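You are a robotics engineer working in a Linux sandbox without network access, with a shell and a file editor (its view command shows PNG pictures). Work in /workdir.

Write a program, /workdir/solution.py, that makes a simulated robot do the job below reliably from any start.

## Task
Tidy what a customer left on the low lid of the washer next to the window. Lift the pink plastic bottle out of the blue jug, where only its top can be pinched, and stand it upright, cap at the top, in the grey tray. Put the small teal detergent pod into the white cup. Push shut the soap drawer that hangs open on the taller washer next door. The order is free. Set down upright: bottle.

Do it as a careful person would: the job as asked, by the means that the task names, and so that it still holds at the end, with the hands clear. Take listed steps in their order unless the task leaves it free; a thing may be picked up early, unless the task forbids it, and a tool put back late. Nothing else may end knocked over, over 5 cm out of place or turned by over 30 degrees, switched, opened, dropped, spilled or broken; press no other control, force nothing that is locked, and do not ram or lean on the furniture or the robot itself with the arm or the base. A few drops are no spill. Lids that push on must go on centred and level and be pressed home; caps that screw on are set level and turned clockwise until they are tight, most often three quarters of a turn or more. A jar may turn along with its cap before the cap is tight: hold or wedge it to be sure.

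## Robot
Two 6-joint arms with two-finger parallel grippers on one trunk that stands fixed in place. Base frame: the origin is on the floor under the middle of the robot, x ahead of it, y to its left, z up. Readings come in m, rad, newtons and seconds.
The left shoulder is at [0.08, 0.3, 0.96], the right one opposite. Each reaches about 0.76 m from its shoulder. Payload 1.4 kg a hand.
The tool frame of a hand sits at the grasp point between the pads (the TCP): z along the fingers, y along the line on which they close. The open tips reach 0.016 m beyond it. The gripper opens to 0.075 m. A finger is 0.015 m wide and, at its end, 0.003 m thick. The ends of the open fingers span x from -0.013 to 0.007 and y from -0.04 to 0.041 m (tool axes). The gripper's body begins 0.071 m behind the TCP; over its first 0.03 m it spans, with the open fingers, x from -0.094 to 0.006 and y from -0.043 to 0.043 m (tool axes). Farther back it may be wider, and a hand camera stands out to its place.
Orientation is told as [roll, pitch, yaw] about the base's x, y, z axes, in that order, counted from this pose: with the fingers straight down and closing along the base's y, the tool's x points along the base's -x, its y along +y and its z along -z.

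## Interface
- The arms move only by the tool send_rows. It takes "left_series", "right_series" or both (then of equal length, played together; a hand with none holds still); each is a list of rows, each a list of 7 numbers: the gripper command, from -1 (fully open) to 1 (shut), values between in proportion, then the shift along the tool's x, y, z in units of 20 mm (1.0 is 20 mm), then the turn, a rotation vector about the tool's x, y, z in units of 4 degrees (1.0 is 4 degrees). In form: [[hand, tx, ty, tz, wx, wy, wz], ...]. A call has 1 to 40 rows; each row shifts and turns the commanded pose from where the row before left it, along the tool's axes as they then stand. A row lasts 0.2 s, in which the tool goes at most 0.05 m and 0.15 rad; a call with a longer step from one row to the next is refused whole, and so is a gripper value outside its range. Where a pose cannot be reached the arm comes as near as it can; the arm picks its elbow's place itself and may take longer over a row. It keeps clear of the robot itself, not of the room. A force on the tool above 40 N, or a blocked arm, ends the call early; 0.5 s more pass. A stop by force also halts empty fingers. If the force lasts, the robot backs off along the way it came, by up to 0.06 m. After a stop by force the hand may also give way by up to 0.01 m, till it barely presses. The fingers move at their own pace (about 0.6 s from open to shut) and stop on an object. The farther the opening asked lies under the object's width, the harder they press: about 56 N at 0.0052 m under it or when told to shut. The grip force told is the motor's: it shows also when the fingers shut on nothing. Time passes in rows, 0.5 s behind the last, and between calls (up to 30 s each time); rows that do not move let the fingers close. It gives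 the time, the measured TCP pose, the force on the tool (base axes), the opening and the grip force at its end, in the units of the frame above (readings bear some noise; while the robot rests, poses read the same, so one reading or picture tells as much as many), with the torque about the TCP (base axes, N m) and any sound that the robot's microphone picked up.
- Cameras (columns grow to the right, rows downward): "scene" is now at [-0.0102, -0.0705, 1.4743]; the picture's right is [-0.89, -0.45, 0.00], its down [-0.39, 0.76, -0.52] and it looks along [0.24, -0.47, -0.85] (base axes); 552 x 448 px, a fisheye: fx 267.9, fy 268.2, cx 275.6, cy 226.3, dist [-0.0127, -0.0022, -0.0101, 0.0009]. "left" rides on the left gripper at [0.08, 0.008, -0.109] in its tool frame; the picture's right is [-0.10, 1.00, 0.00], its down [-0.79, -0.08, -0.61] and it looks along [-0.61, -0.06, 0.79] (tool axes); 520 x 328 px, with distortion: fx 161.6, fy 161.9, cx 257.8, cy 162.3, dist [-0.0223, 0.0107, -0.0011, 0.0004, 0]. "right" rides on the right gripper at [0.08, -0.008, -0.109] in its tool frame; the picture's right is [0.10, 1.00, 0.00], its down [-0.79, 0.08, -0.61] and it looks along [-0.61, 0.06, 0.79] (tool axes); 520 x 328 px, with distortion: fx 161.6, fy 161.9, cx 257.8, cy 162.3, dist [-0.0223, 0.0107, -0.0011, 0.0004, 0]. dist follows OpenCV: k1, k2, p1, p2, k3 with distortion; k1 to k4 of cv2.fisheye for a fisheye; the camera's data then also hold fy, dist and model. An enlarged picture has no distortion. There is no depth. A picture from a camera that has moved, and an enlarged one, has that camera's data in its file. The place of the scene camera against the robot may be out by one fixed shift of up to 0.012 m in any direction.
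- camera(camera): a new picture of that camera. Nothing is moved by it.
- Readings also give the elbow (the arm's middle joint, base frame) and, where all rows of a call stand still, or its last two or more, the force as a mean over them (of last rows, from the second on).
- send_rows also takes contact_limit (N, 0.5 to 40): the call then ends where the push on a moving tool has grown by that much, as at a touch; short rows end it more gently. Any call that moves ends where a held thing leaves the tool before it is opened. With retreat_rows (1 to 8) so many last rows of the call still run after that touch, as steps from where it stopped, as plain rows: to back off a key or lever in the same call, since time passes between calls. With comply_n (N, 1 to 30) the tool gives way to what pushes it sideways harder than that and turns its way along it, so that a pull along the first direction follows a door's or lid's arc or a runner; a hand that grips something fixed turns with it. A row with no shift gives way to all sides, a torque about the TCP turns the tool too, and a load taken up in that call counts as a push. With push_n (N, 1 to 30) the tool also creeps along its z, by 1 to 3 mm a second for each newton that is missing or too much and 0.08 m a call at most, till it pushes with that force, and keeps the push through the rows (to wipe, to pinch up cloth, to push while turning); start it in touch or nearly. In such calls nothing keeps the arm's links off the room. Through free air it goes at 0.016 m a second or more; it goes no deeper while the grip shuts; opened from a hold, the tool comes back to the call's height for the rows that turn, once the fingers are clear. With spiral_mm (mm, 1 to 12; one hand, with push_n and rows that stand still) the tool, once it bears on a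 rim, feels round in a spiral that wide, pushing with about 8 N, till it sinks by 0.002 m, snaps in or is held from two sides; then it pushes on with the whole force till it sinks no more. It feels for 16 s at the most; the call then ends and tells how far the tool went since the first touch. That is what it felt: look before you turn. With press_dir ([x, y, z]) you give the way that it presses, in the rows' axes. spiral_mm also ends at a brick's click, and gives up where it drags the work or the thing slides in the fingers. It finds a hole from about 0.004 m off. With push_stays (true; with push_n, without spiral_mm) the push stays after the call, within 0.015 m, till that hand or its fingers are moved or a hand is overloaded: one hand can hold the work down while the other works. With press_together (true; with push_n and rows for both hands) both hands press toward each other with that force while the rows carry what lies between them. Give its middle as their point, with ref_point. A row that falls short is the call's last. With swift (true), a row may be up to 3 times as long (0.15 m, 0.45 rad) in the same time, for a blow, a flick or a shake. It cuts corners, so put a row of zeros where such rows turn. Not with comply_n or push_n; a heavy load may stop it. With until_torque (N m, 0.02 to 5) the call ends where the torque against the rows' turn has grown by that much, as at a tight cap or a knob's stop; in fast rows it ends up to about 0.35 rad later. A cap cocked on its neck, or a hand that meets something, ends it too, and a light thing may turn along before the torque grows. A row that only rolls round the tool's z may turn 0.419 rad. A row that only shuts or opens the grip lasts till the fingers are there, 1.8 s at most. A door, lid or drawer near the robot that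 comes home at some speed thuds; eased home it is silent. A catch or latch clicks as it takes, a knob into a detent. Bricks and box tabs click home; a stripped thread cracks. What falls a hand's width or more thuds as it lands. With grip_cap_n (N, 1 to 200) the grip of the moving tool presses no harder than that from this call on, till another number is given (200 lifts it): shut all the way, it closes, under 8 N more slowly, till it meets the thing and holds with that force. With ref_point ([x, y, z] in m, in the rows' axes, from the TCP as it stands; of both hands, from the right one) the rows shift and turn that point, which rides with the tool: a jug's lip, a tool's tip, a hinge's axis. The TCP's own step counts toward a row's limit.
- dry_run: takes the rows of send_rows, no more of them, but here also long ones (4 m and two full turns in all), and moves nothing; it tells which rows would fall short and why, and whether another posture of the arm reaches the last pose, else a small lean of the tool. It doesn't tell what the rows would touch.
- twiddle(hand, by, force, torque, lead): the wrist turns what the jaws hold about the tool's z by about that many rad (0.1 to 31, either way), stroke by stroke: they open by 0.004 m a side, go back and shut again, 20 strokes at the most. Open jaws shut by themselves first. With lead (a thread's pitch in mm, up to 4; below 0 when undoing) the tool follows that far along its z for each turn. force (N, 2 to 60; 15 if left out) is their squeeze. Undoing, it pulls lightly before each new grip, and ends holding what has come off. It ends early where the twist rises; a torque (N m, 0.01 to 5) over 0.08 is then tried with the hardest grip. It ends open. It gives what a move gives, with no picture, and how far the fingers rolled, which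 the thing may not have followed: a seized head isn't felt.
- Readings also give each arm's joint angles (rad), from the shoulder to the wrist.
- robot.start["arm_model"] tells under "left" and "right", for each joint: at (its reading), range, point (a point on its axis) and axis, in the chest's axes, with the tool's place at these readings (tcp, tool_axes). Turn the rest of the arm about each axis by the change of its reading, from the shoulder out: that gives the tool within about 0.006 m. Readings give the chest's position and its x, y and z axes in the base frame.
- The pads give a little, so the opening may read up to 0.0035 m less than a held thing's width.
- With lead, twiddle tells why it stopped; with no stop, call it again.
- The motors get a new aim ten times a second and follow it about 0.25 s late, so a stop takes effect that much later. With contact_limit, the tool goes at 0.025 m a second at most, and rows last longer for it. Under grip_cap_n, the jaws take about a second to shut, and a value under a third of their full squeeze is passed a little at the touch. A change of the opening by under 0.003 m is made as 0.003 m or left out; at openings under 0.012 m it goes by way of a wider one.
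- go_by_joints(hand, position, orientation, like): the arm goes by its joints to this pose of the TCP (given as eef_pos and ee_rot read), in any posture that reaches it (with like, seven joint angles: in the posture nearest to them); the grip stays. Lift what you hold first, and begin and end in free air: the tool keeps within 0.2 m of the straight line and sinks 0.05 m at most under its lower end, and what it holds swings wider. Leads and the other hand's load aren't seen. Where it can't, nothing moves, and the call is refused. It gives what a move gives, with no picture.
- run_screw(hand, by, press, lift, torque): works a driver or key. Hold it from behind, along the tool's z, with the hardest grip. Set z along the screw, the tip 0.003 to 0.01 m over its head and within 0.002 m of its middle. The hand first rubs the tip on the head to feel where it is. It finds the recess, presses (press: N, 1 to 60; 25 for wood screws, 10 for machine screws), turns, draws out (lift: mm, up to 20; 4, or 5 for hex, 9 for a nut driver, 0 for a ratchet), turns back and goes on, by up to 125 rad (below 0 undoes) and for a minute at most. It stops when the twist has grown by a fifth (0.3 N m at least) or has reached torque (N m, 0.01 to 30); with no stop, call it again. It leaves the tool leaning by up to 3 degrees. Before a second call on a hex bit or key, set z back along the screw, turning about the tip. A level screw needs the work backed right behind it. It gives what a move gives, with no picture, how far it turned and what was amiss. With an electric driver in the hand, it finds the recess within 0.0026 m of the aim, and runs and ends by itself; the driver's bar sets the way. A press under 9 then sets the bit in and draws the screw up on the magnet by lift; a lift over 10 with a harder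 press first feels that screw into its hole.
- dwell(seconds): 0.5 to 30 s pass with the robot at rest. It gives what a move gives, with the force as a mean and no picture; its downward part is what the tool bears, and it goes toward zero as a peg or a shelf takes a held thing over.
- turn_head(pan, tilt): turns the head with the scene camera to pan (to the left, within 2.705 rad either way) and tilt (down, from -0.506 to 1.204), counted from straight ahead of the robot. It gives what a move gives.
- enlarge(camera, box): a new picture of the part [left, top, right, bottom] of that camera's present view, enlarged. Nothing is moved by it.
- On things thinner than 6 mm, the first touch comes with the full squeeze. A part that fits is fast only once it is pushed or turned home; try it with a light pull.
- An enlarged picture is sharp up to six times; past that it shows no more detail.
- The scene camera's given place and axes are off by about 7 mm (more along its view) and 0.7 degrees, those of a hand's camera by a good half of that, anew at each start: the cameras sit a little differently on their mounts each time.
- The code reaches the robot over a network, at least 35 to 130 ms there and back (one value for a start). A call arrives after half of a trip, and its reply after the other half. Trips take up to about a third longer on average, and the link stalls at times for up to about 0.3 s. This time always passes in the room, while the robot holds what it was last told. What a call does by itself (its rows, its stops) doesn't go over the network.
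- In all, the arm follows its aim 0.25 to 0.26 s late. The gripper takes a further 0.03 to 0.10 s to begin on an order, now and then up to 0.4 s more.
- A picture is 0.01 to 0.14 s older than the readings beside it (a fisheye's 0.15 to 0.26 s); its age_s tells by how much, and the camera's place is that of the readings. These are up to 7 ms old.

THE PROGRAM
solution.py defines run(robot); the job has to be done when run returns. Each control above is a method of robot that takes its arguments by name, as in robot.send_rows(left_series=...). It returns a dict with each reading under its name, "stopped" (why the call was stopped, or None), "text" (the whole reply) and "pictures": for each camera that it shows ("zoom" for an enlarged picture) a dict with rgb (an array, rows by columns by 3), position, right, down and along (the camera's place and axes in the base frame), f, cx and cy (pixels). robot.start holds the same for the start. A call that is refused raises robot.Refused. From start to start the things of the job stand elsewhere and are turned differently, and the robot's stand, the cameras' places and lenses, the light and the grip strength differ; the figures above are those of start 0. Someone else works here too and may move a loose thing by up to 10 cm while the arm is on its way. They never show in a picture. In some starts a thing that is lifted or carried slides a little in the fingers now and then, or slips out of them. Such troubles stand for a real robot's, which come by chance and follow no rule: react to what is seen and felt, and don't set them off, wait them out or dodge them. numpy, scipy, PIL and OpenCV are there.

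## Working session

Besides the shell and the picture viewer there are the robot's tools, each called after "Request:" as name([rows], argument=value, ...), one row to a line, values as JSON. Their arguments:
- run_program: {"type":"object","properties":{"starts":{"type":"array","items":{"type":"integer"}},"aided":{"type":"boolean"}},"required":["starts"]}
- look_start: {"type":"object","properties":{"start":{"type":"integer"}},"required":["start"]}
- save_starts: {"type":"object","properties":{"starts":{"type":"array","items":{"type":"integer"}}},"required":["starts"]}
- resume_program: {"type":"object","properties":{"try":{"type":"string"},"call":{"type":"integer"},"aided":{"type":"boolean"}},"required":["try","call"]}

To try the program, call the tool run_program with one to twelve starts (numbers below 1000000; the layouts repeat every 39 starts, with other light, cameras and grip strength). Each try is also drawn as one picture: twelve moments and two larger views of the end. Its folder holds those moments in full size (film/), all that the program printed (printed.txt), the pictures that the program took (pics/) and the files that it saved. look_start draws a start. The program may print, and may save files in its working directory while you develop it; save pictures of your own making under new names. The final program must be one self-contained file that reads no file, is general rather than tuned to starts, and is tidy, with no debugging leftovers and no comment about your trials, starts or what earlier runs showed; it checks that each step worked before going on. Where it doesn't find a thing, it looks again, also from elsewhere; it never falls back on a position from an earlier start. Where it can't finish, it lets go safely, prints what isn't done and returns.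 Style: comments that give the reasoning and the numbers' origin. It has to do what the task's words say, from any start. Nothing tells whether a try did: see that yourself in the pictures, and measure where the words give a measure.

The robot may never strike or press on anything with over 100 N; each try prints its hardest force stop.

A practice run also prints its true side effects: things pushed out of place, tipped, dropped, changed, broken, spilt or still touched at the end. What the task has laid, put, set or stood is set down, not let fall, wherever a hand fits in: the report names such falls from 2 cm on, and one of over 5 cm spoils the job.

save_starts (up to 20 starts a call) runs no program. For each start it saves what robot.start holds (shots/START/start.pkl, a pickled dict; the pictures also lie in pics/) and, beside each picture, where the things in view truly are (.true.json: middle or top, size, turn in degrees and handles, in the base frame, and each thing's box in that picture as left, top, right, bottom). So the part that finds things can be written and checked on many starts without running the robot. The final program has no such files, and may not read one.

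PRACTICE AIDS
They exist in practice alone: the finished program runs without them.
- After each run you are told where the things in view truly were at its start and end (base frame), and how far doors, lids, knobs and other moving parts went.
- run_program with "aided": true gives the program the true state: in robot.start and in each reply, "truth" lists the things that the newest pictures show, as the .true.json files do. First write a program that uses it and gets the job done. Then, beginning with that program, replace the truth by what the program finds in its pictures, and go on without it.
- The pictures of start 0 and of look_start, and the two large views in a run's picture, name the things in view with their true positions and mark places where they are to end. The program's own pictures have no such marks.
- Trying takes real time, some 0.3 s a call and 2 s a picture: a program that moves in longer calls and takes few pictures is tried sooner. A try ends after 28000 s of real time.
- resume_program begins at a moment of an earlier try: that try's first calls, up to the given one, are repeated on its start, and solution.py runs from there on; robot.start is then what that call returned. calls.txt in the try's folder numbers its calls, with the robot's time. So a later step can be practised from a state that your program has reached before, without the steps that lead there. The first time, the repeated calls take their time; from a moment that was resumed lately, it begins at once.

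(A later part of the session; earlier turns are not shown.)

```bash
cd /workdir/dev; cat src/c_vision.py
```

```text
# ---------------------------------------------------------------------------------------------
# Pictures, and fitting edges to them

def sharp_edges(image):
    """Eight maps from 0 to 1, of the sharp edges that face in each of eight directions."""
    logs = np.log(image + 25)  # in logarithms the light's strength drops out
    logs = 2 * logs - logs.mean(-1, keepdims=True)  # hue counts double: shading has none
    down, right = np.gradient(cv2.GaussianBlur(logs, None, 0.9), axis=(0, 1))
    across = np.dstack([np.linalg.norm(x * right + y * down, axis=-1)
                        for x, y, _ in heading(np.arange(8) * np.pi / 8).tolist()])
    # Grain slopes along the edge as much as across it, and a shadow's slope is a broad one.
    sharp = across - 1.5 * np.roll(across, 4, -1) - 0.7 * cv2.GaussianBlur(across, None, 3)
    return np.tanh(np.maximum(sharp, 0) / 0.015)


def edge_lookup(maps, pixels, normal):
    column, row = np.moveaxis(np.clip(np.round(pixels), 0, np.array(maps.shape[1::-1]) - 1), -1, 0)
    return maps[row.astype(int), column.astype(int), np.round(bearing(normal) * 8 / np.pi).astype(int) % 8]


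class View(Body):
    """A picture from a camera that rides on a body: the head, or a hand's tool frame."""

    def __init__(self, picture, place, axes):
        """The carrier's place and axes are given in the frame of the picture's own data."""
        super().__init__("view", place, axes)
        camera = np.column_stack([picture[key] for key in ("right", "down", "along")])
        self.mount_place = (np.array(picture["position"]) - self.place) @ self.axes
        self.mount_axes = self.axes.T @ Rotation.from_matrix(camera).as_matrix()
        self.focal = np.array([picture["f"], picture.get("fy", picture["f"])])
        self.centre = np.array([picture["cx"], picture["cy"]])
        self.fisheye = picture.get("model") == "fisheye"
        self.distortion = picture.get("dist")
        self.image = picture["rgb"].astype(np.float32)
        self.robot_depth = np.full(self.image.shape[:2], 9, np.float32)
        self.edge_maps = sharp_edges(self.image)

    @property
    def eye(self):
        return self.point(self.mount_place)

    def local(self, points):
        return (points - self.eye) @ (self.axes @ self.mount_axes)

    def project(self, points):
        local, d = self.local(points), self.distortion
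        flat, depth = local[..., :2], local[..., 2:]
        if self.fisheye:
            radius = np.linalg.norm(flat, axis=-1, keepdims=True) + 1e-9
            angle = np.arctan2(radius, depth)
            a2 = np.minimum(angle, 1.3) ** 2  # the polynomials only hold inside the picture
            flat = flat / radius * angle * (1 + a2 * (d[0] + a2 * (d[1] + a2 * (d[2] + a2 * d[3]))))
        else:
            flat = flat / np.maximum(depth, 1e-3)
            if d is not None:
                r2, skew = np.minimum(dot(flat, flat), 5)[..., None], np.array([d[3], d[2]])
                radial = 1 + r2 * (d[0] + r2 * (d[1] + r2 * d[4]))
                flat = flat * (radial + 2 * (flat @ skew)[..., None]) + r2 * skew
        return self.centre + self.focal * flat

    def normals(self, edges):
        """The edge points' pixels, and the picture's direction outward across each edge."""
        place = edges[..., :3]
        pixels = self.project(place)
        normal = unit(self.project(place + 1e-4 * edges[..., 3:6]) - pixels)[..., ::-1] * [1, -1]
        outward = self.project(place + 1e-4 * edges[..., 6:9]) - pixels
        return pixels, normal * np.sign(dot(normal, outward))[..., None]

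    def depth_map(self, clouds):
        """How far the robot's parts, or these convex clouds, are at each pixel (with 2 to spare)."""
        depth = self.robot_depth.copy()
        for cloud in clouds:
            ahead = cloud[unit(self.local(cloud))[:, 2] > 0.15]
            if len(ahead) > 2:
                hull = cv2.convexHull(np.round(self.project(ahead)).astype(np.int32))
                layer = np.zeros(depth.shape, np.uint8)
                cv2.fillConvexPoly(layer, hull, 1)
                cv2.polylines(layer, [hull], True, 1, 4)
                distance = np.linalg.norm(cloud - self.eye, axis=1).min()
                depth[(layer > 0) & (depth > distance)] = distance
        return depth

    def depth_before(self, body, bodies):
        return self.depth_map([cloud for other in bodies if other.name != body.name
                               for cloud in other.screens(self.eye)])

    def sees(self, points, depth):
        pixels = self.project(points)
        inside = np.all((pixels > 3) & (pixels < np.array(depth.shape[::-1]) - 4), -1)
        return inside & (sample(depth, pixels)[..., 0] > np.linalg.norm(points - self.eye, axis=-1))


def sample(image, pixels):
    flat = np.clip(pixels, -1e4, 1e4).reshape(-1, 2).astype(np.float32)
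    padded = np.pad(flat, ((0, 1000 - len(flat) % 1000), (0, 0))).reshape(-1, 1000, 2)
    values = cv2.remap(image, padded, None, cv2.INTER_LINEAR, borderMode=cv2.BORDER_REPLICATE)
    channels = values.size // (len(padded) * 1000)
    return values.reshape(-1, channels)[:len(flat)].reshape(pixels.shape[:-1] + (channels,))


def edge_strength(inner, outer, contrast):
    """The relative colour step, as far as it goes the expected way; the light drops out."""
    step = (outer - inner) / ((outer + inner).mean(-1, keepdims=True) / 2 + 25)
    step = 2 * step - step.mean(-1, keepdims=True)  # hue counts double: shading has none
    size = np.linalg.norm(step, axis=-1)
    along = dot(step, unit(contrast))
    return np.where(contrast.any(-1), along * np.abs(along) / (size + 1e-6), size)


def edge_score(view, edges, gap, image):
    """From 0 to 1 for each edge point: is there such an edge within gap pixels of it?"""
    pixels, normal = view.normals(edges)
    inner, outer = sample(image, pixels - gap * normal), sample(image, pixels + gap * normal)
    return np.tanh(np.maximum(edge_strength(inner, outer, edges[..., 9:]), 0) / 0.25)


def match(view, edges, reach):
    """Seeks each edge along its normal. Gives the pixels to it, its weight, and pixels per m."""
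    pixels, normal = view.normals(edges)
    offsets = steps(reach + 1.5, 0.5)
    line = pixels[:, None] + offsets[:, None] * normal[:, None]
    along = normal[:, None, ::-1] * [1, -1]
    colours = sum(sample(view.image, line + k * along) for k in (-1, 0, 1)) / 3
    strength = edge_strength(colours[:, :-4], colours[:, 4:], edges[:, None, 9:])
    before, here, after, offsets = strength[:, :-2], strength[:, 1:-1], strength[:, 2:], offsets[3:-3]
    peak = (here >= before) & (here >= after)
    merit = np.where(peak, np.tanh(here / 0.4), -1) * (1 - 0.4 * (offsets / reach) ** 2)
    best = np.arange(len(edges)), merit.argmax(1)
    curve = np.minimum(before[best] - 2 * here[best] + after[best], -1e-6)
    found = offsets[best[1]] + np.clip(0.25 * (before[best] - after[best]) / curve, -0.5, 0.5)
    slope = np.stack([dot(view.project(edges[:, :3] + 1e-5 * axis) - pixels, normal) / 1e-5
                      for axis in np.eye(3)], 1)
    return found, ramp(here[best], 0.02, 0.12) * peak[best], slope


def blur_of(slope):
    """How far a true edge may lie from the model's: 0.7 pixels of noise and 0.7 mm of shape."""
    return 0.7 * np.hypot(1, 0.001 * np.linalg.norm(slope, axis=1))


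def visible_edges(view, body, bodies):
    edges = body.edges(view.eye)
    return edges[view.sees(edges[:, :3], view.depth_before(body, bodies))], len(edges)


def agreement(view, body, bodies):
    """The share of a body's edges that is in view, and the share of those that is found."""
    edges, total = visible_edges(view, body, bodies)
    if not len(edges):
        return 0.0, 0.0
    pixels, normal = view.normals(edges)
    slack = np.hypot(1, 0.001 * view.focal[0] / np.linalg.norm(edges[:, :3] - view.eye, axis=1))
    near = pixels + steps(1, 0.5)[:, None, None] * slack[:, None] * normal
    return len(edges) / total, edge_lookup(view.edge_maps, near, normal).max(0).mean()


def fit(views, bodies, spreads, reaches, hiding=None, moved=0):
    """Shifts and turns views and bodies till the bodies' edges lie on those in the pictures.

    spreads tells for each one that may move how far off it may be, in 3 shifts and 3 turns;
    moved is how much of that a first guess has used up.
    """
    slots = {key: slice(6 * i, 6 * i + 6) for i, key in enumerate(spreads)}
    stiffness = np.maximum(np.concatenate(list(spreads.values())), 1e-6) ** -2
    moved = moved + np.zeros(len(stiffness))
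    for reach in reaches:
        rows = []
        for view, body in itertools.product(views, bodies):
            edges, _ = visible_edges(view, body, bodies if hiding is None else hiding)
            found, weight, slope = match(view, edges, reach)
            jacobian = np.zeros((len(edges), len(moved)))
            for key, sign in ((body, 1), (view, -1)):
                if key in slots:
                    lever = np.cross(edges[:, :3] - key.hinge, slope)
                    jacobian[:, slots[key]] = sign * np.hstack([slope, lever])
            rows.append((jacobian, found, weight, blur_of(slope)))
        jacobian, found, weight, blur = (np.concatenate(column) for column in zip(*rows))
        step = np.zeros(len(moved))
        for width in np.geomspace(reach, reach / 4, 6):
            # Stray edges are weighted down. Neighbours err alike, so four count as one.
            miss = (jacobian @ step - found) / np.maximum(width, 1.5 * blur)
            weighted = jacobian.T * weight / (1 + miss ** 2) ** 2 / (4 * blur ** 2)
            step = np.linalg.solve(weighted @ jacobian + np.diag(stiffness),
                                   weighted @ found - stiffness * moved)
        moved += step
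        for key, slot in slots.items():
            key.nudge(step[slot])


def best_few(scores, places, apart, count):
    """Indices of the best scores whose places lie apart from each other."""
    scores, chosen = scores.copy(), []
    while len(chosen) < count and np.isfinite(scores.max()):
        chosen.append(scores.argmax())
        scores[np.linalg.norm(places - places[chosen[-1]], axis=1) < apart] = -np.inf
    return chosen


def align(view, bodies, shift, swing):
    """Corrects a view that may be off by about shift (m) and swing (rad); tells if that worked.

    To the camera such an error looks much like a turn, so turns are tried on a grid first. With
    things close by that may not do, and then it is tried from places round about as well.
    """
    edges = np.vstack([visible_edges(view, body, bodies)[0] for body in bodies])[::2]
    if len(edges) < 15:
        return False
    span = 2.5 * np.hypot(swing, shift / np.median(np.linalg.norm(edges[:, :3] - view.eye, axis=1)))
    step = max(2.5 / view.focal[0], span / 12)
    turns = grid(steps(span, step), steps(span, step), steps(2 * swing, 0.04))
    turns = turns @ (view.axes @ view.mount_axes).T
    gap = step * view.focal[0]
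    blurred = cv2.GaussianBlur(view.image, None, gap / 2)
    turned = np.repeat(edges[None], len(turns), 0)
    best_share, best = 0, view
    for offset in 2 * shift * np.vstack([np.zeros(3), np.eye(3), -np.eye(3)]):
        turned[..., :3] = view.eye + (edges[:, :3] - view.eye - offset) @ turn(turns)
        for index in best_few(edge_score(view, turned, gap, blurred).mean(1), turns, 2.5 * step, 2):
            trial = copy.copy(view)
            guess = np.r_[offset + np.cross(turns[index], view.place - view.eye), turns[index]]
            trial.nudge(guess)
            fit([trial], bodies, {trial: np.repeat([shift, swing], 3)}, (8, 6, 4, 3), moved=guess)
            shown, found = np.array([agreement(trial, body, bodies) for body in bodies]).T
            counts = shown * [len(body.edges(view.eye)) for body in bodies]
            share = counts @ found / max(counts.sum(), 30)
            if share > best_share:
                best_share, best = share, trial
        if best_share > 0.8:
            break
    align.last = best_share
    if best_share > 0.6:
        view.place, view.axes = best.place, best.axes
    return best_share > 0.6


def colour_cues(image, grey):
    """For each thing a map from 0 to 1 of its colour, told from the washers' grey paint."""
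    ratio = np.log((cv2.GaussianBlur(image, None, 1) + 8) / (grey + 8)).astype(np.float32)
    red, blue, light = ratio[..., 0] - ratio[..., 1], ratio[..., 2] - ratio[..., 1], ratio.mean(-1)
    return {
        "jug": ramp(blue, 0.15, 0.35) * ramp(-red, 0.0, 0.15),
        "pod": ramp(-red, 0.2, 0.5) * ramp(-blue, -0.3, -0.12),
        "cup": ramp(red - blue, 0.02, 0.12) * ramp(light, -0.4, -0.1),
        "tray": ramp(-light, 0.1, 0.6) * ramp(-np.hypot(red, blue), -0.4, -0.25),
        "bottle": ramp(red, 0.03, 0.12) * ramp(red + blue, 0.02, 0.1) * ramp(light, -0.6, -0.3),
        "yellow": ramp(-blue, 0.15, 0.4) * ramp(red, -0.1, 0.05),
    }


def head_view(picture, base):
    """The head's picture in the washer's frame; its errors turn it about the lens."""
    view = View(picture, picture["position"], np.eye(3))
    view.place, view.axes = base.point(view.place), base.axes
    return view


def base_under(view, picture):
    """The base frame that goes with a corrected head view: the robot stands level on the floor."""
    axes = turn(bearing(view.axes[:, 0]) * Z)
    return Body("base", (view.place - axes @ picture["position"]) * [1, 1, 0], axes)


def locate_robot(picture):
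    """The base frame as a body in the washer's frame; None if the picture shows no panels."""
    view = head_view(picture, Body("base"))
    cues = colour_cues(view.image, np.median(view.image[view.image.mean(-1) > 60], 0))
    # Each panel is teal inside and not around it, and each label is yellow.
    inside = np.array([on_panel(y, z) for y, z in grid(np.linspace(-0.03, 0.29, 7), [0.955, 1.025])])
    around = np.array([on_panel(y, z) for y, z in np.vstack([
        grid(np.linspace(-0.03, 0.29, 4), [0.92, 1.08]), grid([-0.075, 0.33], [0.96, 0.99, 1.02])])])
    label = grid([-0.008], np.linspace(-0.13, 0.13, 7), [0.84])
    patches = [(np.vstack([inside, inside + TALL_PANEL]), cues["pod"], 1.0),
               (np.vstack([around, around + TALL_PANEL]), cues["pod"], -1.0),
               (np.vstack([label, label + WASHER_PITCH * Y]), cues["yellow"], 0.3)]
    # A robot that reaches the lid stands within the first grid; the second is a finer one.
    best = np.array([-0.6, 0.15, 0.0])
    for halves, sizes in (((0.24, 0.4, 1.3), (0.03, 0.03, 0.04)),
                          ((0.04, 0.06, 0.08), (0.008, 0.008, 0.01))):
        stands = best + grid(*map(steps, halves, sizes))
        places, axes = stands * [1, 1, 0], turn(stands[:, 2:] * Z)
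        scores = sum(weight * sample(cue, view.project((points - places[:, None]) @ axes)).mean((1, 2))
                     for points, cue, weight in patches)
        best = stands[scores.argmax()]
    view = head_view(picture, Body("base", best * [1, 1, 0], turn(best[2] * Z)))
    fit([view], [WASHERS], {view: [0.03, 0.03, 0.012, 0.012, 0.012, 0.05]}, (5, 4, 3, 3, 2))
    if scores.max() < 0.35 or agreement(view, WASHERS, [])[1] < 0.3:
        return None
    return base_under(view, picture)


def resting_spread(name, shift):
    """How a thing that stands on the lid, or the drawer on its runners, may be off."""
    if name == "drawer":
        return [shift, 0, 0, 0, 0, 0]
    return [shift, shift, 0, 0, 0, 20 * shift if name in ("pod", "tray") else 0]


def search_drawer(view):
    """The drawer at the opening where its front's outline shows best; None if it isn't seen."""
    drawers = [Body("drawer", DRAWER_SHUT - opening * X) for opening in np.arange(0, 0.18, 0.002)]
    edges = np.array([drawer.edges(view.eye) for drawer in drawers])
    seen = view.sees(edges[..., :3], view.robot_depth)
    drawer = drawers[(edge_lookup(view.edge_maps, *view.normals(edges)) * seen).mean(1).argmax()]
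    fit([view], [drawer], {drawer: resting_spread("drawer", 0.003)}, (3, 3))
    shown, found = agreement(view, drawer, [])
    return drawer if shown > 0.5 and found > 0.4 else None


def lid_cues(view, bodies):
    """The colour cues of a picture, by the lid's paint in it; None if too little lid shows."""
    spots = grid(np.linspace(0.02, 0.25, 8), np.linspace(-0.31, 0.31, 20), [LID])
    paint = spots[view.sees(spots, view.depth_before(WASHERS, bodies))]
    if len(paint) < 10:
        return None
    colours = sample(view.image, view.project(paint))
    return colour_cues(view.image, np.median(colours[colours.mean(1) >= np.median(colours.mean(1))], 0))


def likeness(outline_share, colour_share):
    """True things come to 0.6 and more. Chance comes to 0.35, or 0.55 for the colourless tray."""
    return outline_share * np.sqrt(colour_share + 0.1)


def floor_under(place, bodies):
    """The height at which things stand here."""
    inside = any(body.name in ("tray", "jug") and thing_distance(place + 0.01 * Z, body) < 0
                 for body in bodies)
    return LID + FLOOR_THICKNESS * inside


def search(view, name, bodies):
    """Seeks a thing all over the lid, by its colour and its outline; None if it isn't seen."""
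    others = [body for body in bodies if body.name != name]
    cues, depth = lid_cues(view, others), view.depth_before(Body(name), others)
    if cues is None:
        return None
    size = 0.005
    shifts = grid(steps(0.04, size), steps(0.04, size), [0])
    yaws = {"tray": np.arange(0, np.pi, 0.08), "pod": np.arange(0, np.pi / 2, 0.4)}.get(name, [0.0])
    poses, scores, maps = [], [], {}
    # The outline hardly changes within 4 cm, so one is made for each cell of the lid.
    for x, y, yaw in grid(np.arange(0.035, 0.25, 0.08), np.arange(-0.28, 0.3, 0.08), yaws):
        body = Body(name, [x, y, LID], turn(yaw * Z))
        # It stands clear of the tower and of the tall washer.
        back_left = np.vstack(body.clouds())[:, :2].max(0)
        free = shifts[np.all(back_left + shifts[:, :2] < [0.29, 0.355], 1)]
        if not len(free):
            continue
        slack = min(round(0.7 * size * view.focal[0] / np.linalg.norm(body.place - view.eye)), 5)
        if slack not in maps:
            maps[slack] = cv2.dilate(view.edge_maps, np.ones((2 * slack + 1,) * 2))
        edges = body.edges(view.eye)[::2]
        points = edges[:, :3] + free[:, None]
        pixels, seen = view.project(points), view.sees(points, depth)
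        inside = 0.6 * pixels + 0.4 * pixels.mean(1, keepdims=True)
        merits = np.stack([edge_lookup(maps[slack], pixels, view.normals(edges)[1]),
                           sample(cues[name], inside)[..., 0]])
        scores.append((merits * seen).sum(2) / np.maximum(seen.sum(1), 0.6 * len(edges)))
        poses.append(free + [x, y, yaw])
    poses, scores = np.vstack(poses), np.hstack(scores)
    trials = []
    for index in best_few(likeness(*scores), poses * [1, 1, 0.1], 0.02, 6):
        x, y, yaw = poses[index]
        body = Body(name, [x, y, floor_under(np.array([x, y, LID]), others)], turn(yaw * Z))
        fit([view], [body], {body: resting_spread(name, 0.005)}, (4, 3, 2), others)
        shown, found = agreement(view, body, others)
        trials.append((likeness(found * min(shown / 0.6, 1), scores[1, index]), body))
    score, body = max(trials, key=lambda trial: trial[0])
    search.last = score, body
    return body if score > (0.62 if name == "tray" else 0.45) else None


def search_bottle(view, bodies):
    """The bottle in the jug, where its cap and pink shoulder show, or else on its own."""
    cues = lid_cues(view, bodies)
    for jug in (body for body in bodies if body.name == "jug" and cues):
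        bottle = Body("bottle", jug.point(FLOOR_THICKNESS * Z))
        fit([view], [bottle], {bottle: resting_spread("bottle", 0.002)}, (4, 3), bodies)
        shown, found = agreement(view, bottle, bodies)
        shoulder = bottle.point(round_solid((0.012, 0.145), (0.008, 0.16)))
        score = likeness(found, sample(cues["bottle"], view.project(shoulder)).mean())
        search.last = score, bottle
        if shown > 0.12 and score > 0.45:
            return bottle
    return search(view, "bottle", bodies)


def shows_pod(view, cup, bodies):
    """Does the pod shine through the cup's wall? Red falls some 8 % short of green there."""
    inside = cup.point(round_solid(*grid([0.005, 0.011, 0.017], np.arange(0.008, 0.06, 0.006))))
    inside = inside[view.sees(inside, view.depth_before(cup, bodies))]
    if len(inside) < 300:
        return False
    red, green, _ = sample(cv2.GaussianBlur(view.image, None, 1.2) + 8, view.project(inside)).T
    shows_pod.last = np.ptp(np.percentile(np.log(red / green), [5, 90]))
    return shows_pod.last > 0.04
```

```bash
cd /workdir/dev; cat src/d_arm.py
```

```text
# ---------------------------------------------------------------------------------------------
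# The arms. Link lengths and limits are those of robot.start["arm_model"]. A posture is
# (bearing, lean of the upper arm, bend of the elbow, lean of the wrist, swing, roll), with the
# leans counted outward from straight up.

SHOULDER_OFFSET, UPPER_ARM, FOREARM, WRIST = 0.02, 0.264, 0.2522, 0.074
HAND_LENGTH, HAND_OFFSET, FOREARM_KINK = 0.1663, 0.044, 0.240
LEAST_BEND = 0.2  # with a straighter elbow the arm follows its rows badly; it costs 2.6 mm of reach
FULL_OPEN = 0.075
PLATFORM = ([-0.06, -0.41, 0.8], [0.175, 0.41, 0.9])  # what the arms stand on, in the base frame
ENOUGH_ROOM = 0.025  # some five times what a hand is off after a look

# How far the six joints (rad) and the shoulder (m) may truly lie from what is read: before the
# first look, and anew from one look to the next. The wrist's lean adds up three joints.
LEANS_ADD = np.eye(9) + np.outer(np.eye(9)[3], np.eye(9)[1] + np.eye(9)[2])
FIRST_DOUBT, NEW_DOUBT = (LEANS_ADD @ np.diag(np.square(spread)) @ LEANS_ADD.T for spread in (
    [0.02, 0.02, 0.02, 0.05, 0.03, 0.03, 0.006, 0.006, 0.005],
    [0.003, 0.003, 0.003, 0.006, 0.006, 0.006, 0.002, 0.002, 0.002]))

Path = collections.namedtuple("Path", "worth option places axes")

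# The right-hand finger at zero opening, measured in the hand's camera: its inner face's upper
# edge, and the outer edge of its underside.
FINGER_TOP = np.array([[0.002, 0, 0.0161], [-0.008, 0, 0.0126], [-0.020, 0, -0.0031],
                       [-0.032, 0, -0.0226], [-0.046, 0, -0.0427]])
FINGER_BOTTOM = np.array([[0.007, 0.0015, 0.015], [0.007, 0.0037, 0.004], [0.007, 0.0058, -0.010],
                          [0.007, 0.0117, -0.025], [0.007, 0.0202, -0.045]])
FINGER_BASE = np.array([[0.007, 0.026, -0.055], [0.007, 0.026, -0.068], [-0.04, 0.022, -0.06],
                        [-0.1, 0.01, -0.06]])
FINGER = np.vstack([FINGER_TOP, FINGER_BOTTOM, FINGER_BASE])
# The rest of the hand as balls (x, y, z, radius) in the tool frame.
RAIL = grid([-0.002, -0.044, -0.086], [-0.038, 0, 0.038], [-0.077], [0.01])
MOTOR = grid([-HAND_OFFSET], [0], [-0.11, -0.14, -0.17], [0.033])
CAMERA = np.array([[0.01, 0, -0.118, 0.01], [0.035, 0, -0.118, 0.01], [0.06, 0, -0.118, 0.01],
                   [0.085, 0, -0.118, 0.021]])
HAND_BALLS = np.vstack([RAIL, MOTOR, CAMERA])

# Round things as (heights, radii), for keeping clear of them.
PROFILES = {"jug": ([0, JUG_HEIGHT], [0.038, JUG_RADIUS]),
            "cup": ([0, CUP_HEIGHT], [0.025, CUP_RADIUS]),
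            "pod": ([0, POD_HEIGHT], [0.028, 0.028]),
            "bottle": ([0, 0.135, NECK, CAP_TOP], [BOTTLE_RADIUS, BOTTLE_RADIUS, 0.018, 0.018])}
BOXES = {"tray": ([*-TRAY_HALF, 0], [*TRAY_HALF, TRAY_HEIGHT]),
         "drawer": ([-0.019, -0.062, 0], [0.2, 0.062, 0.095])}


def signed_distance(*beyond):
    """From how far a point lies beyond a solid's faces in each direction."""
    outside = np.sqrt(sum(np.maximum(each, 0) ** 2 for each in beyond))
    return outside + np.minimum(np.maximum.reduce(beyond), 0)


def box_distance(points, low, high):
    return signed_distance(*(np.maximum(low[i] - points[..., i], points[..., i] - high[i])
                             for i in range(3)))


def thing_distance(points, body):
    local = (points - body.place) @ body.axes
    if body.name in BOXES:
        return box_distance(local, *BOXES[body.name])
    heights, radii = PROFILES[body.name]
    height = local[..., 2]
    return signed_distance(np.hypot(local[..., 0], local[..., 1]) - np.interp(height, heights, radii),
                           np.maximum(-height, height - heights[-1]))


def hand_axes(way, pitch):
    """Tool axes with a level closing line; the fingers point that way, pitch up from straight down."""
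    way, pitch = np.broadcast_arrays(way, pitch)
    out, sin, cos = heading(way), np.sin(pitch)[..., None], np.cos(pitch)[..., None]
    return np.stack([-cos * out - sin * Z, np.cross(Z, out), sin * out - cos * Z], -1)


def fingers(points, width):
    """Both fingers, from points on one."""
    right = points + width / 2 * Y
    return right, right * [1, -1, 1]


def around_ball(centre, radius):
    directions = grid(*[[-1, 0, 1]] * 3)
    return centre + radius * unit(directions[directions.any(1)])


class Arm:
    """One arm, with what is known of its errors. Poses and postures are true ones, not readings."""

    def __init__(self, robot, side, base, things):
        self.robot, self.side, self.base, self.things = robot, side, base, things
        self.sign = 1 if side == "left" else -1
        self.offsets, self.shift = np.zeros(6), np.zeros(3)  # of the joints and of the shoulder
        self.doubt = FIRST_DOUBT
        self.lens_shift = None  # the camera against its nominal place, once it has been measured
        self.width = FULL_OPEN  # the opening asked for
        self.load = None  # the held thing, in the tool frame
        self.way_out = None  # the pose to go back to, while the hand is in among the things
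        self.read(robot.start)
        self.aim = self.posture  # what the motors were last told

    # Kinematics

    @property
    def pivot(self):
        return self.base.point([0.06, 0.3 * self.sign, 0.96]) + self.shift

    @property
    def least_bend(self):
        return LEAST_BEND + max(self.offsets[2], -0.1)

    def way_to(self, place):
        return bearing(place - self.pivot)

    def chain(self, posture):
        """The tool's place and axes, and the shoulder, the elbow and both wrist joints."""
        way, upper, bend, wrist, swing, roll = np.moveaxis(posture[..., None], -2, 0)
        out = heading(way[..., 0]) @ self.base.axes.T

        def leaning(angle):
            return np.sin(angle) * out + np.cos(angle) * Z

        joints = np.cumsum([self.pivot + SHOULDER_OFFSET * out, UPPER_ARM * leaning(upper),
                            FOREARM * leaning(upper + bend), WRIST * leaning(wrist)], 0)
        z = np.cos(swing) * leaning(wrist) + np.sin(swing) * np.cross(Z, out)
        unrolled = leaning(wrist + np.pi / 2)
        x = np.cos(roll) * unrolled + np.sin(roll) * np.cross(z, unrolled)
        place = joints[3] + HAND_LENGTH * z + HAND_OFFSET * x
        return place, np.stack([x, np.cross(z, x), z], -1), np.moveaxis(joints, 0, -2)

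    def pose(self, posture=None):
        return self.chain(self.posture if posture is None else posture)[:2]

    def solve(self, place, axes, least_bend=None):
        """The posture for a pose, and whether the arm can take it."""
        axes = self.base.axes.T @ axes
        x, z = axes[..., 0], axes[..., 2]
        straightest = np.cos(self.least_bend if least_bend is None else least_bend)
        joint = (place - self.pivot) @ self.base.axes - HAND_OFFSET * x - HAND_LENGTH * z
        way = bearing(joint)
        out = heading(way)
        swing = np.arcsin(np.clip(dot(z, np.cross(Z, out)), -1, 1))
        wrist = np.arctan2(dot(z, out), z[..., 2]) % (2 * np.pi)
        far = dot(joint, out) - SHOULDER_OFFSET - WRIST * np.sin(wrist)
        high = joint[..., 2] - WRIST * np.cos(wrist)
        cosine = (far ** 2 + high ** 2 - UPPER_ARM ** 2 - FOREARM ** 2) / (2 * UPPER_ARM * FOREARM)
        bend = np.arccos(np.clip(cosine, -1, straightest))
        upper = np.arctan2(far, high) - np.arctan2(FOREARM * np.sin(bend),
                                                   UPPER_ARM + FOREARM * np.cos(bend))
        unrolled = np.cos(wrist)[..., None] * out - np.sin(wrist)[..., None] * Z
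        roll = np.arctan2(dot(x, np.cross(z, unrolled)), dot(x, unrolled))
        posture = np.stack(np.broadcast_arrays(way, upper, bend, wrist, swing, roll), -1)
        # Each motor stays some 0.1 rad short of its end.
        way, upper, bend, wrist, swing, roll = np.moveaxis(posture - self.offsets, -1, 0)
        return posture, ((cosine <= straightest) & (bend < 2.72) & (np.abs(upper - 0.26) < 1.7)
                         & (np.abs(wrist - upper - bend - FOREARM_KINK) < 1.45) & (np.abs(way) < 2.45)
                         & (np.abs(swing) < 1.4) & (np.abs(roll) < 1.95))

    def read(self, reply):
        angles = Rotation.from_euler("xyz", reply[self.side + "_ee_rot"]).as_matrix()
        self.read_pose = np.array(reply[self.side + "_eef_pos"]), angles @ np.diag([-1, 1, -1])
        motors = self.solve(self.base.point(self.read_pose[0]) + self.shift,
                            self.base.axes @ self.read_pose[1], 0)[0]
        self.posture = motors + self.offsets
        self.gap = reply[self.side + "_grip_width"]
        self.squeeze = reply[self.side + "_finger_force"]
        self.force = self.base.axes @ reply[self.side + "_force"]
        self.heard = reply.get("heard", "")

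    def correct(self, place, axes):
        """Lays the error that a look has found to the joints and the shoulder (a Kalman filter)."""
        def miss(step):
            here, here_axes = self.pose(self.posture + step[:6])
            return np.r_[place - here - step[6:], turn_vector(axes @ here_axes.T)]

        slope = np.column_stack([miss(-1e-5 * each) - miss(1e-5 * each) for each in np.eye(9)]) / 2e-5
        doubt = self.doubt + NEW_DOUBT
        noise = np.diag(np.repeat([0.0005, 0.002], 3) ** 2)
        gain = doubt @ slope.T @ np.linalg.inv(slope @ doubt @ slope.T + noise)
        step = gain @ miss(np.zeros(9))
        self.doubt = doubt - gain @ slope @ doubt
        self.shift = self.shift + step[6:]
        self.offsets, self.posture, self.aim = (
            each + step[:6] for each in (self.offsets, self.posture, self.aim))

    def held(self):
        place, axes = self.pose()
        return Body(self.load.name, place + axes @ self.load.place, axes @ self.load.axes)

    def holds(self):
        """Empty fingers press with next to nothing, or have shut further than any of the things."""
        return self.gap > 0.02 and self.squeeze > 0.8

    def note_held(self, body):
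        place, axes = self.pose()
        self.load = Body(body.name, (body.place - place) @ axes, axes.T @ body.axes)

    # Shape

    def hand_clouds(self):
        """The hand's convex parts in the tool frame."""
        parts = [np.vstack([around_ball(ball[:3], ball[3]) for ball in balls])
                 for balls in (RAIL, MOTOR)]
        return [*fingers(FINGER, self.gap), *parts]

    def clouds(self, posture=None):
        """What the arm hides from the head, with 12 mm to spare for what isn't known of its pose."""
        place, axes, joints = self.chain(self.posture if posture is None else posture)
        stalk = np.vstack([around_ball(ball[:3], ball[3]) for ball in CAMERA])
        hand = [place + around_ball(part[:, None], 0.012).reshape(-1, 3) @ axes.T
                for part in self.hand_clouds() + [stalk]]
        return hand + [np.vstack([around_ball(start, 0.07), around_ball(end, 0.07)])
                       for start, end in zip(joints, joints[1:])]

    def clearance(self, posture, touching=(), width=None, empty=False):
        """How far the arm and its load stay from everything.

        What is named as touching may be met by the fingers and the load, not by the rest.
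        """
        place, axes, joints = self.chain(posture)
        ends = list(fingers(FINGER, width or max(self.width, self.gap)))
        if self.load and not empty:
            ends.append(np.vstack(self.load.clouds())[::6])
        ends = np.vstack(ends)
        tool = np.vstack([ends, HAND_BALLS[:, :3]]) @ np.swapaxes(axes, -1, -2)
        points = np.concatenate([place[..., None, :] + tool, joints[..., 1:, :]], -2)
        radii = np.r_[np.zeros(len(ends)), HAND_BALLS[:, 3], 0.06, 0.055, 0.05]
        gaps = {name: box_distance(points, *box) for name, box in FURNITURE.items()}
        gaps.update({name: thing_distance(points, body) for name, body in self.things.items()})
        gaps["platform"] = box_distance((points - self.shift - self.base.place) @ self.base.axes,
                                        *PLATFORM)
        return np.min([(gap - radii)[..., len(ends) * (name in touching):].min(-1)
                       for name, gap in gaps.items()], 0)

    def best_path(self, places, axes, penalty, margin=ENOUGH_ROOM, **contact):
        """Of many paths (option, pose along it), the one with most room, less its penalty.

        Room is the least of the clearance, a margin given, and what reach is left to spare.
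        """
        places, axes = np.broadcast_arrays(places[..., None], axes)
        places = places[..., 0]
        postures, possible = self.solve(places, axes)
        bend = postures[..., 2].min(-1)
        spare = (UPPER_ARM + FOREARM) * (np.cos(self.least_bend / 2) - np.cos(bend / 2))
        limit = np.minimum(np.minimum(margin, ENOUGH_ROOM), 0.003 + 2.5 * spare)
        hope = np.where(possible.all(-1), limit - penalty, -np.inf)
        best = Path(-np.inf, None, None, None)
        # Clearance takes long to work out, so the most hopeful options come first.
        for batch in np.array_split(np.argsort(-hope), len(hope) // 60 + 1):
            if hope[batch[0]] <= best.worth:
                break
            room = self.clearance(postures[batch], **contact).min(-1)
            worth = np.where(room > 0.003, np.minimum(hope[batch], room - penalty[batch]), -np.inf)
            if worth.max() > best.worth:
                index = batch[worth.argmax()]
                best = Path(worth.max(), index, places[index], axes[index])
        return best

    # Motion

    def send(self, rows, **options):
        for first in range(0, len(rows), 40):
            reply = self.robot.send_rows(**{self.side + "_series": rows[first:first + 40]}, **options)
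            self.read(reply)
            if reply["stopped"]:
                self.aim = self.posture  # a stop drops the command where the arm has got to
                return reply["stopped"]
        return None

    def row(self, shift=(0, 0, 0), rotation=(0, 0, 0)):
        return [1 - 2 * self.width / FULL_OPEN, *(np.array(shift) / 0.02).tolist(),
                *(np.degrees(rotation) / 4).tolist()]

    def command(self, legs, speed, **options):
        """Leads the motors' aim along legs (arrays of postures), easing in and out of each.

        The speed is in m/s; a turn of 1 rad counts as 0.25 m. Gives why it was stopped, if it was.
        """
        aims = [self.aim]
        for leg in legs:
            leg = np.vstack([aims[-1], leg])
            fine = np.linspace(leg[:-1], leg[1:], 9, axis=1).reshape(-1, 6)
            places, axes, _ = self.chain(fine)
            turns = np.linalg.norm(turn_vector(np.swapaxes(axes[:-1], 1, 2) @ axes[1:]), axis=1)
            lengths = np.maximum(np.linalg.norm(np.diff(places, axis=0), axis=1), 0.25 * turns)
            gone = np.r_[0, np.cumsum(lengths + 1e-9)]
            time = np.linspace(0, 1, int(1.5 * gone[-1] / (0.2 * speed)) + 2)[1:]
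            share = time * time * (3 - 2 * time)  # its top speed is 1.5 times the mean
            aims += list(np.column_stack([np.interp(share * gone[-1], gone, q) for q in fine.T]))
        places, axes, _ = self.chain(np.array(aims) - self.offsets)
        back = np.swapaxes(axes[:-1], 1, 2)
        rows = map(self.row, rotated(back, np.diff(places, axis=0)), turn_vector(back @ axes[1:]))
        self.aim = aims[-1]
        return self.send(list(rows), **options)

    def follow(self, legs, speed):
        stopped = self.command(legs, speed)
        if self.load and not self.holds():
            name, self.load = self.load.name, None
            raise Trouble(f"the {name} slipped out of the fingers")
        if stopped:
            raise Trouble(f"the {self.side} arm was stopped: {stopped}")

    def leading(self, postures):
        """Aims for these postures with the lead that the soft joints need at present."""
        most = 0.25 if self.load else 0.08  # the full bottle weighs the hand down by some 4 cm
        aims = postures + np.clip(self.aim - self.posture, -most, most)
        aims[..., 2] = np.maximum(aims[..., 2], self.least_bend)
        return aims

    def reach(self, place, axes):
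        """The posture for a pose that has to be met; 4 mm of shortfall are let pass."""
        posture, possible = self.solve(place, axes)
        short = np.linalg.norm(self.pose(posture)[0] - place, axis=-1)
        if not np.all(possible | ((short > 1e-6) & (short < 0.004))):
            raise Trouble(f"the {self.side} arm doesn't reach")
        return posture

    def settle(self, posture, within):
        """Friction and weight leave the arm off its aim, so the aim is led on by what is missing."""
        goal_place, goal_axes = self.pose(posture)
        for _ in range(6):
            place, axes = self.pose()
            if (np.linalg.norm(place - goal_place) < within
                    and 0.08 * np.linalg.norm(turn_vector(axes.T @ goal_axes)) < within):
                return
            self.follow([self.leading(posture)], 0.1)

    def glide(self, place, axes, speed=0.06, within=0.0015):
        """Goes in a straight line to a pose."""
        here, here_axes = self.pose()
        share = np.linspace(0, 1, 6)[1:, None]
        rotation = turn(share * turn_vector(here_axes.T @ axes))
        path = self.solve(here + share * (place - here), here_axes @ rotation)[0]
        goal = self.reach(place, axes)
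        self.follow([self.leading(path)], speed)
        self.settle(goal, within)

    def detours(self, posture):
        """A posture, and others near it that are drawn back and raised."""
        place, axes = self.pose(posture)
        out = heading(self.way_to(place))
        back, up, tilt = grid([0, 0.04, 0.1, 0.2], [0, 0.04, 0.09, 0.16], [0, 1.6]).T[:, 2:, None]
        # Tilting with the rise, as if about the shoulder, keeps a far hand in reach.
        others, possible = self.solve(place - back * out + up * Z,
                                      turn(up * tilt * np.cross(out, Z)) @ axes)
        return np.vstack([posture, np.unique(others[possible], axis=0)])

    def leg_costs(self, starts, ends):
        """A leg costs its length in joint space, and much more where it comes near anything."""
        starts, ends = np.broadcast_arrays(starts, ends)
        room = self.clearance(np.linspace(starts, ends, 14, axis=-2))
        length = np.linalg.norm((ends - starts) * [0.6, 0.3, 0.2, 0.5, 0.3, 0.2], axis=-1)
        return length * (1 + 30 * (ramp(-room, -0.04, 0.04) ** 2).mean(-1) * 4), room.min(-1)

    def travel(self, place, axes, speed=0.15):
        """Goes to a pose around whatever is in the way."""
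        goal = self.reach(place, axes)
        first, last = self.detours(self.posture), self.detours(goal)
        parts = [self.leg_costs(self.posture, first[:, None]), self.leg_costs(first[:, None], last),
                 self.leg_costs(last, goal)]
        # No route may come nearer to anything than 8 mm, or than its two ends have to.
        least = min(0.008, self.clearance(np.array([self.posture, goal])).min() - 0.002)
        cost = sum(np.where(room < least, np.inf, cost) for cost, room in parts)
        if not np.isfinite(cost.min()):
            raise Trouble(f"the {self.side} arm has no free way")
        i, j = np.unravel_index(cost.argmin(), cost.shape)
        legs = np.array([first[i], last[j], goal])[[i > 0, True, j > 0]]
        self.follow(self.leading(legs) if self.load else legs, speed)
        self.settle(goal, 0.004)

    def grip(self, width, force=200):
        self.width = width
        self.send([self.row()], grip_cap_n=force)
```

```bash
cd /workdir/dev; cat src/e_plan.py
```

```text
# ---------------------------------------------------------------------------------------------
# Plans. Each lays out many paths for the hand, from a standoff in to the pose that does the work
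# and on from there, and takes the best. Penalties are in m of room that awkwardness is worth.

POD_OPENING, CAP_OPENING = 0.064, 0.06  # 1 cm to spare on each side
POD_PAD = np.array([0.001, 0, 0.009])  # the fingertips' middle, about 8 mm over their lowest point
PUSH_HEIGHT = 0.077  # on the drawer's front: between its handle and its upper edge
OVERSHOOT = 0.02  # at the arm's 2 N/mm and more, that is good for a catch of 25 N
LIFT, LOWERING = JUG_HEIGHT + 0.02, TRAY_HEIGHT + 0.025
SHARES = np.array([1, 0.65, 0.35, 0.1, 0])[:, None]  # of the way back from the goal to the standoff
GOAL = len(SHARES) - 1


def approach(arm, place, axes, back, rise, tilt):
    """Paths to these poses from back along the fingers and from above.

    Higher up the hand is tilted as if it swung about the shoulder, so it needs no more reach.
    """
    back, rise, tilt = (np.reshape(each, (-1, 1, 1)) * SHARES for each in (back, rise, tilt))
    left = np.cross(Z, heading(arm.way_to(place)))[:, None]
    return place[:, None] - back * axes[:, None, :, 2] + rise * Z, turn(-tilt * left) @ axes[:, None]


def there_and_back(path):
    if path.places is None:
        return path
    return path._replace(places=np.vstack([path.places, path.places[-2::-1]]),
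                         axes=np.vstack([path.axes, path.axes[-2::-1]]))


def plan_push(arm):
    """The path of shut fingers from 5 cm before the drawer, to touching it, to where it is shut."""
    way, pitch = grid(steps(0.6, 0.1), np.radians(np.arange(40, 86, 5))).T
    front = arm.things["drawer"].point(PUSH_HEIGHT * Z)
    stroke = DRAWER_SHUT[0] - front[0]
    tips = front + np.vstack([-0.05 * SHARES, stroke / 2, stroke]) * X
    # Near the shoulder the hand has to slant; at the end it must be flat enough to clear the washer.
    flattening = np.maximum(1.25 - pitch, 0)[:, None] * [0, 0, 0, 0, 0, 0.5, 1]
    axes = hand_axes(way[:, None], pitch[:, None] + flattening)
    swing = way - arm.way_to(front)
    # The soft arm only presses the catch home if it can be aimed well beyond it.
    presses = arm.solve(tips[-1] + OVERSHOOT * X - axes[:, -1] @ FINGER_TOP[0], axes[:, -1])[1]
    without_drawer = copy.copy(arm)
    without_drawer.things = {name: body for name, body in arm.things.items() if name != "drawer"}
    return without_drawer.best_path(
        tips - axes @ FINGER_TOP[0], axes,
        0.02 * (way ** 2 + swing ** 2) + 0.01 * (pitch - 1.2) ** 2 + 0.02 * ~presses,
        touching=["tall washer"], width=0.001)


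def plan_pod_grasp(arm, pod):
    swing, pitch, upright = grid(steps(1.2, 0.07), np.radians(np.arange(9, 55, 3)), [0, 0.5, 1]).T
    way = arm.way_to(pod.place) + swing
    axes = hand_axes(way, pitch)
    place = pod.place + (POD_HEIGHT / 2 + 0.001) * Z - axes @ POD_PAD
    rise = 0.07 * upright
    # The fingers turn the pod square to them as they shut, but the less they have to the better.
    askew = (way - bearing(pod.axes[:, 0]) + np.pi / 4) % (np.pi / 2) - np.pi / 4
    return there_and_back(arm.best_path(
        *approach(arm, place, axes, 0.09 * (1 - upright), rise, 1.4 * rise),
        0.03 * askew ** 2 + 0.003 * swing ** 2 + 0.01 * (pitch - 0.6) ** 2,
        touching=["pod", "lid"], width=POD_OPENING))


def plan_pod_release(arm):
    """The path that dips the pod into the cup's mouth. The opening fingers don't fit in."""
    cup = arm.things["cup"]
    middle = arm.load.point(POD_HEIGHT / 2 * Z) * [1, 0, 1] if arm.load else POD_PAD
    swing, pitch = grid(steps(0.9, 0.1), np.radians(np.arange(15, 86, 5))).T
    axes = hand_axes(arm.way_to(cup.place) + swing, pitch)
    place = cup.place + (CUP_HEIGHT + 0.012) * Z - axes @ middle
    return there_and_back(arm.best_path(
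        *approach(arm, place, axes, 0.02, 0.03, 0), 0.003 * swing ** 2 + 0.01 * (pitch - 0.6) ** 2,
        touching=["cup"], width=POD_OPENING))


def cap_hold(pitch, depth):
    """The bottle in the tool frame, with its cap's axis this far along the fingers from the TCP."""
    axes = hand_axes(0.0, pitch).T
    # The middle of the finger's face, which narrows toward its tip.
    pad = np.array([np.interp(depth, [-0.004, 0.009], [-0.005, 0]), 0, depth])
    return Body("bottle", pad - CAP_MIDDLE * axes[:, 2], axes)


def upright_pose(hold, foot, way):
    """The hand's pose that stands the held bottle on this foot, with the fingers pointing that way."""
    up = hold.axes[:, 2]
    ahead = unit(np.cross(Y, up))
    axes = turn(np.asarray(way)[..., None] * Z) @ np.array([ahead, np.cross(up, ahead), up])
    return foot - axes @ hold.place, axes


def plan_upright(arm, hold, feet, margins, rise, swings=steps(0.45, 0.15)):
    """Where, of these feet with their margins, and how the hand best lifts or lowers the bottle.

    The path has the empty hand's way in, and then the foot's way straight up. The top may tilt
    toward the robot meanwhile; 0.25 rad leave the bottle free in the jug's wider mouth.
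    """
    index, swing, tilt = grid(np.arange(len(feet)), swings, np.arange(0, 0.26, 0.05)).T
    foot, margin = feet[index.astype(int)], margins[index.astype(int)]
    place, axes = upright_pose(hold, foot, arm.way_to(foot) + swing)
    way_in = approach(arm, place, axes, 0.09, 0, 0)
    raised, tilted = approach(arm, foot, axes, 0, rise, tilt)
    way_up = (raised - tilted @ hold.place)[:, -2::-1], tilted[:, -2::-1]
    penalty = 0.01 * swing ** 2 + 0.01 * tilt + 0.05 * np.maximum(0.04 - margin, 0)
    return arm.best_path(*(np.concatenate(pair, 1) for pair in zip(way_in, way_up)), penalty, margin,
                         touching=["bottle"], width=CAP_OPENING, empty=True)


def plan_lowering(arm, feet, margins):
    path = plan_upright(arm, arm.load, feet, margins, LOWERING)
    return path if path.places is None else path._replace(places=path.places[::-1], axes=path.axes[::-1])


def tray_spots(things):
    """Places for the bottle's foot in the tray, and the room from there to its walls."""
    local = grid(steps(0.028, 0.007), steps(0.048, 0.008), [FLOOR_THICKNESS])
    margins = (TRAY_HALF - 0.002 - BOTTLE_RADIUS - np.abs(local[:, :2])).min(1)
    return things["tray"].point(local), margins


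def free_spots(things, taker):
    """Free places on the lid, and how much room and reach they leave to the arm that goes on."""
    feet = grid(np.arange(0.04, 0.2, 0.015), steps(0.285, 0.015), [LID])
    margins = np.min([thing_distance(feet + 0.02 * Z, body) - BOTTLE_RADIUS
                      for body in things.values()], 0)
    margins = np.minimum(margins, 0.76 - np.linalg.norm((feet - taker.pivot)[:, :2], axis=1))
    return feet[margins > 0.01], margins[margins > 0.01]


def plan_bottle(arm, feet, margins):
    """The path to the pinch that serves best both for the lift and for one of these places."""
    foot = arm.things["bottle"].place
    best = Path(-np.inf, None, None, None)
    # Deep in the fingers the cap is held best; their very tips reach 12 mm farther.
    pitch, depth = grid(np.radians(np.arange(54, 115, 4)), [-0.004, 0.002, 0.008]).T
    penalty = 0.004 * (pitch - 1.2) ** 2 + 70 * (depth + 0.004) ** 2
    for index in np.argsort(penalty):
        hold = cap_hold(pitch[index], depth[index])
        if len(feet) and ENOUGH_ROOM - penalty[index] > best.worth:
            path = plan_upright(arm, hold, foot[None], np.ones(1), LIFT)
            if path.worth - penalty[index] > best.worth:
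                worth = min(path.worth, plan_upright(arm, hold, feet, margins, LOWERING).worth)
                best = max(best, path._replace(worth=worth - penalty[index]), key=lambda p: p.worth)
    return best
```

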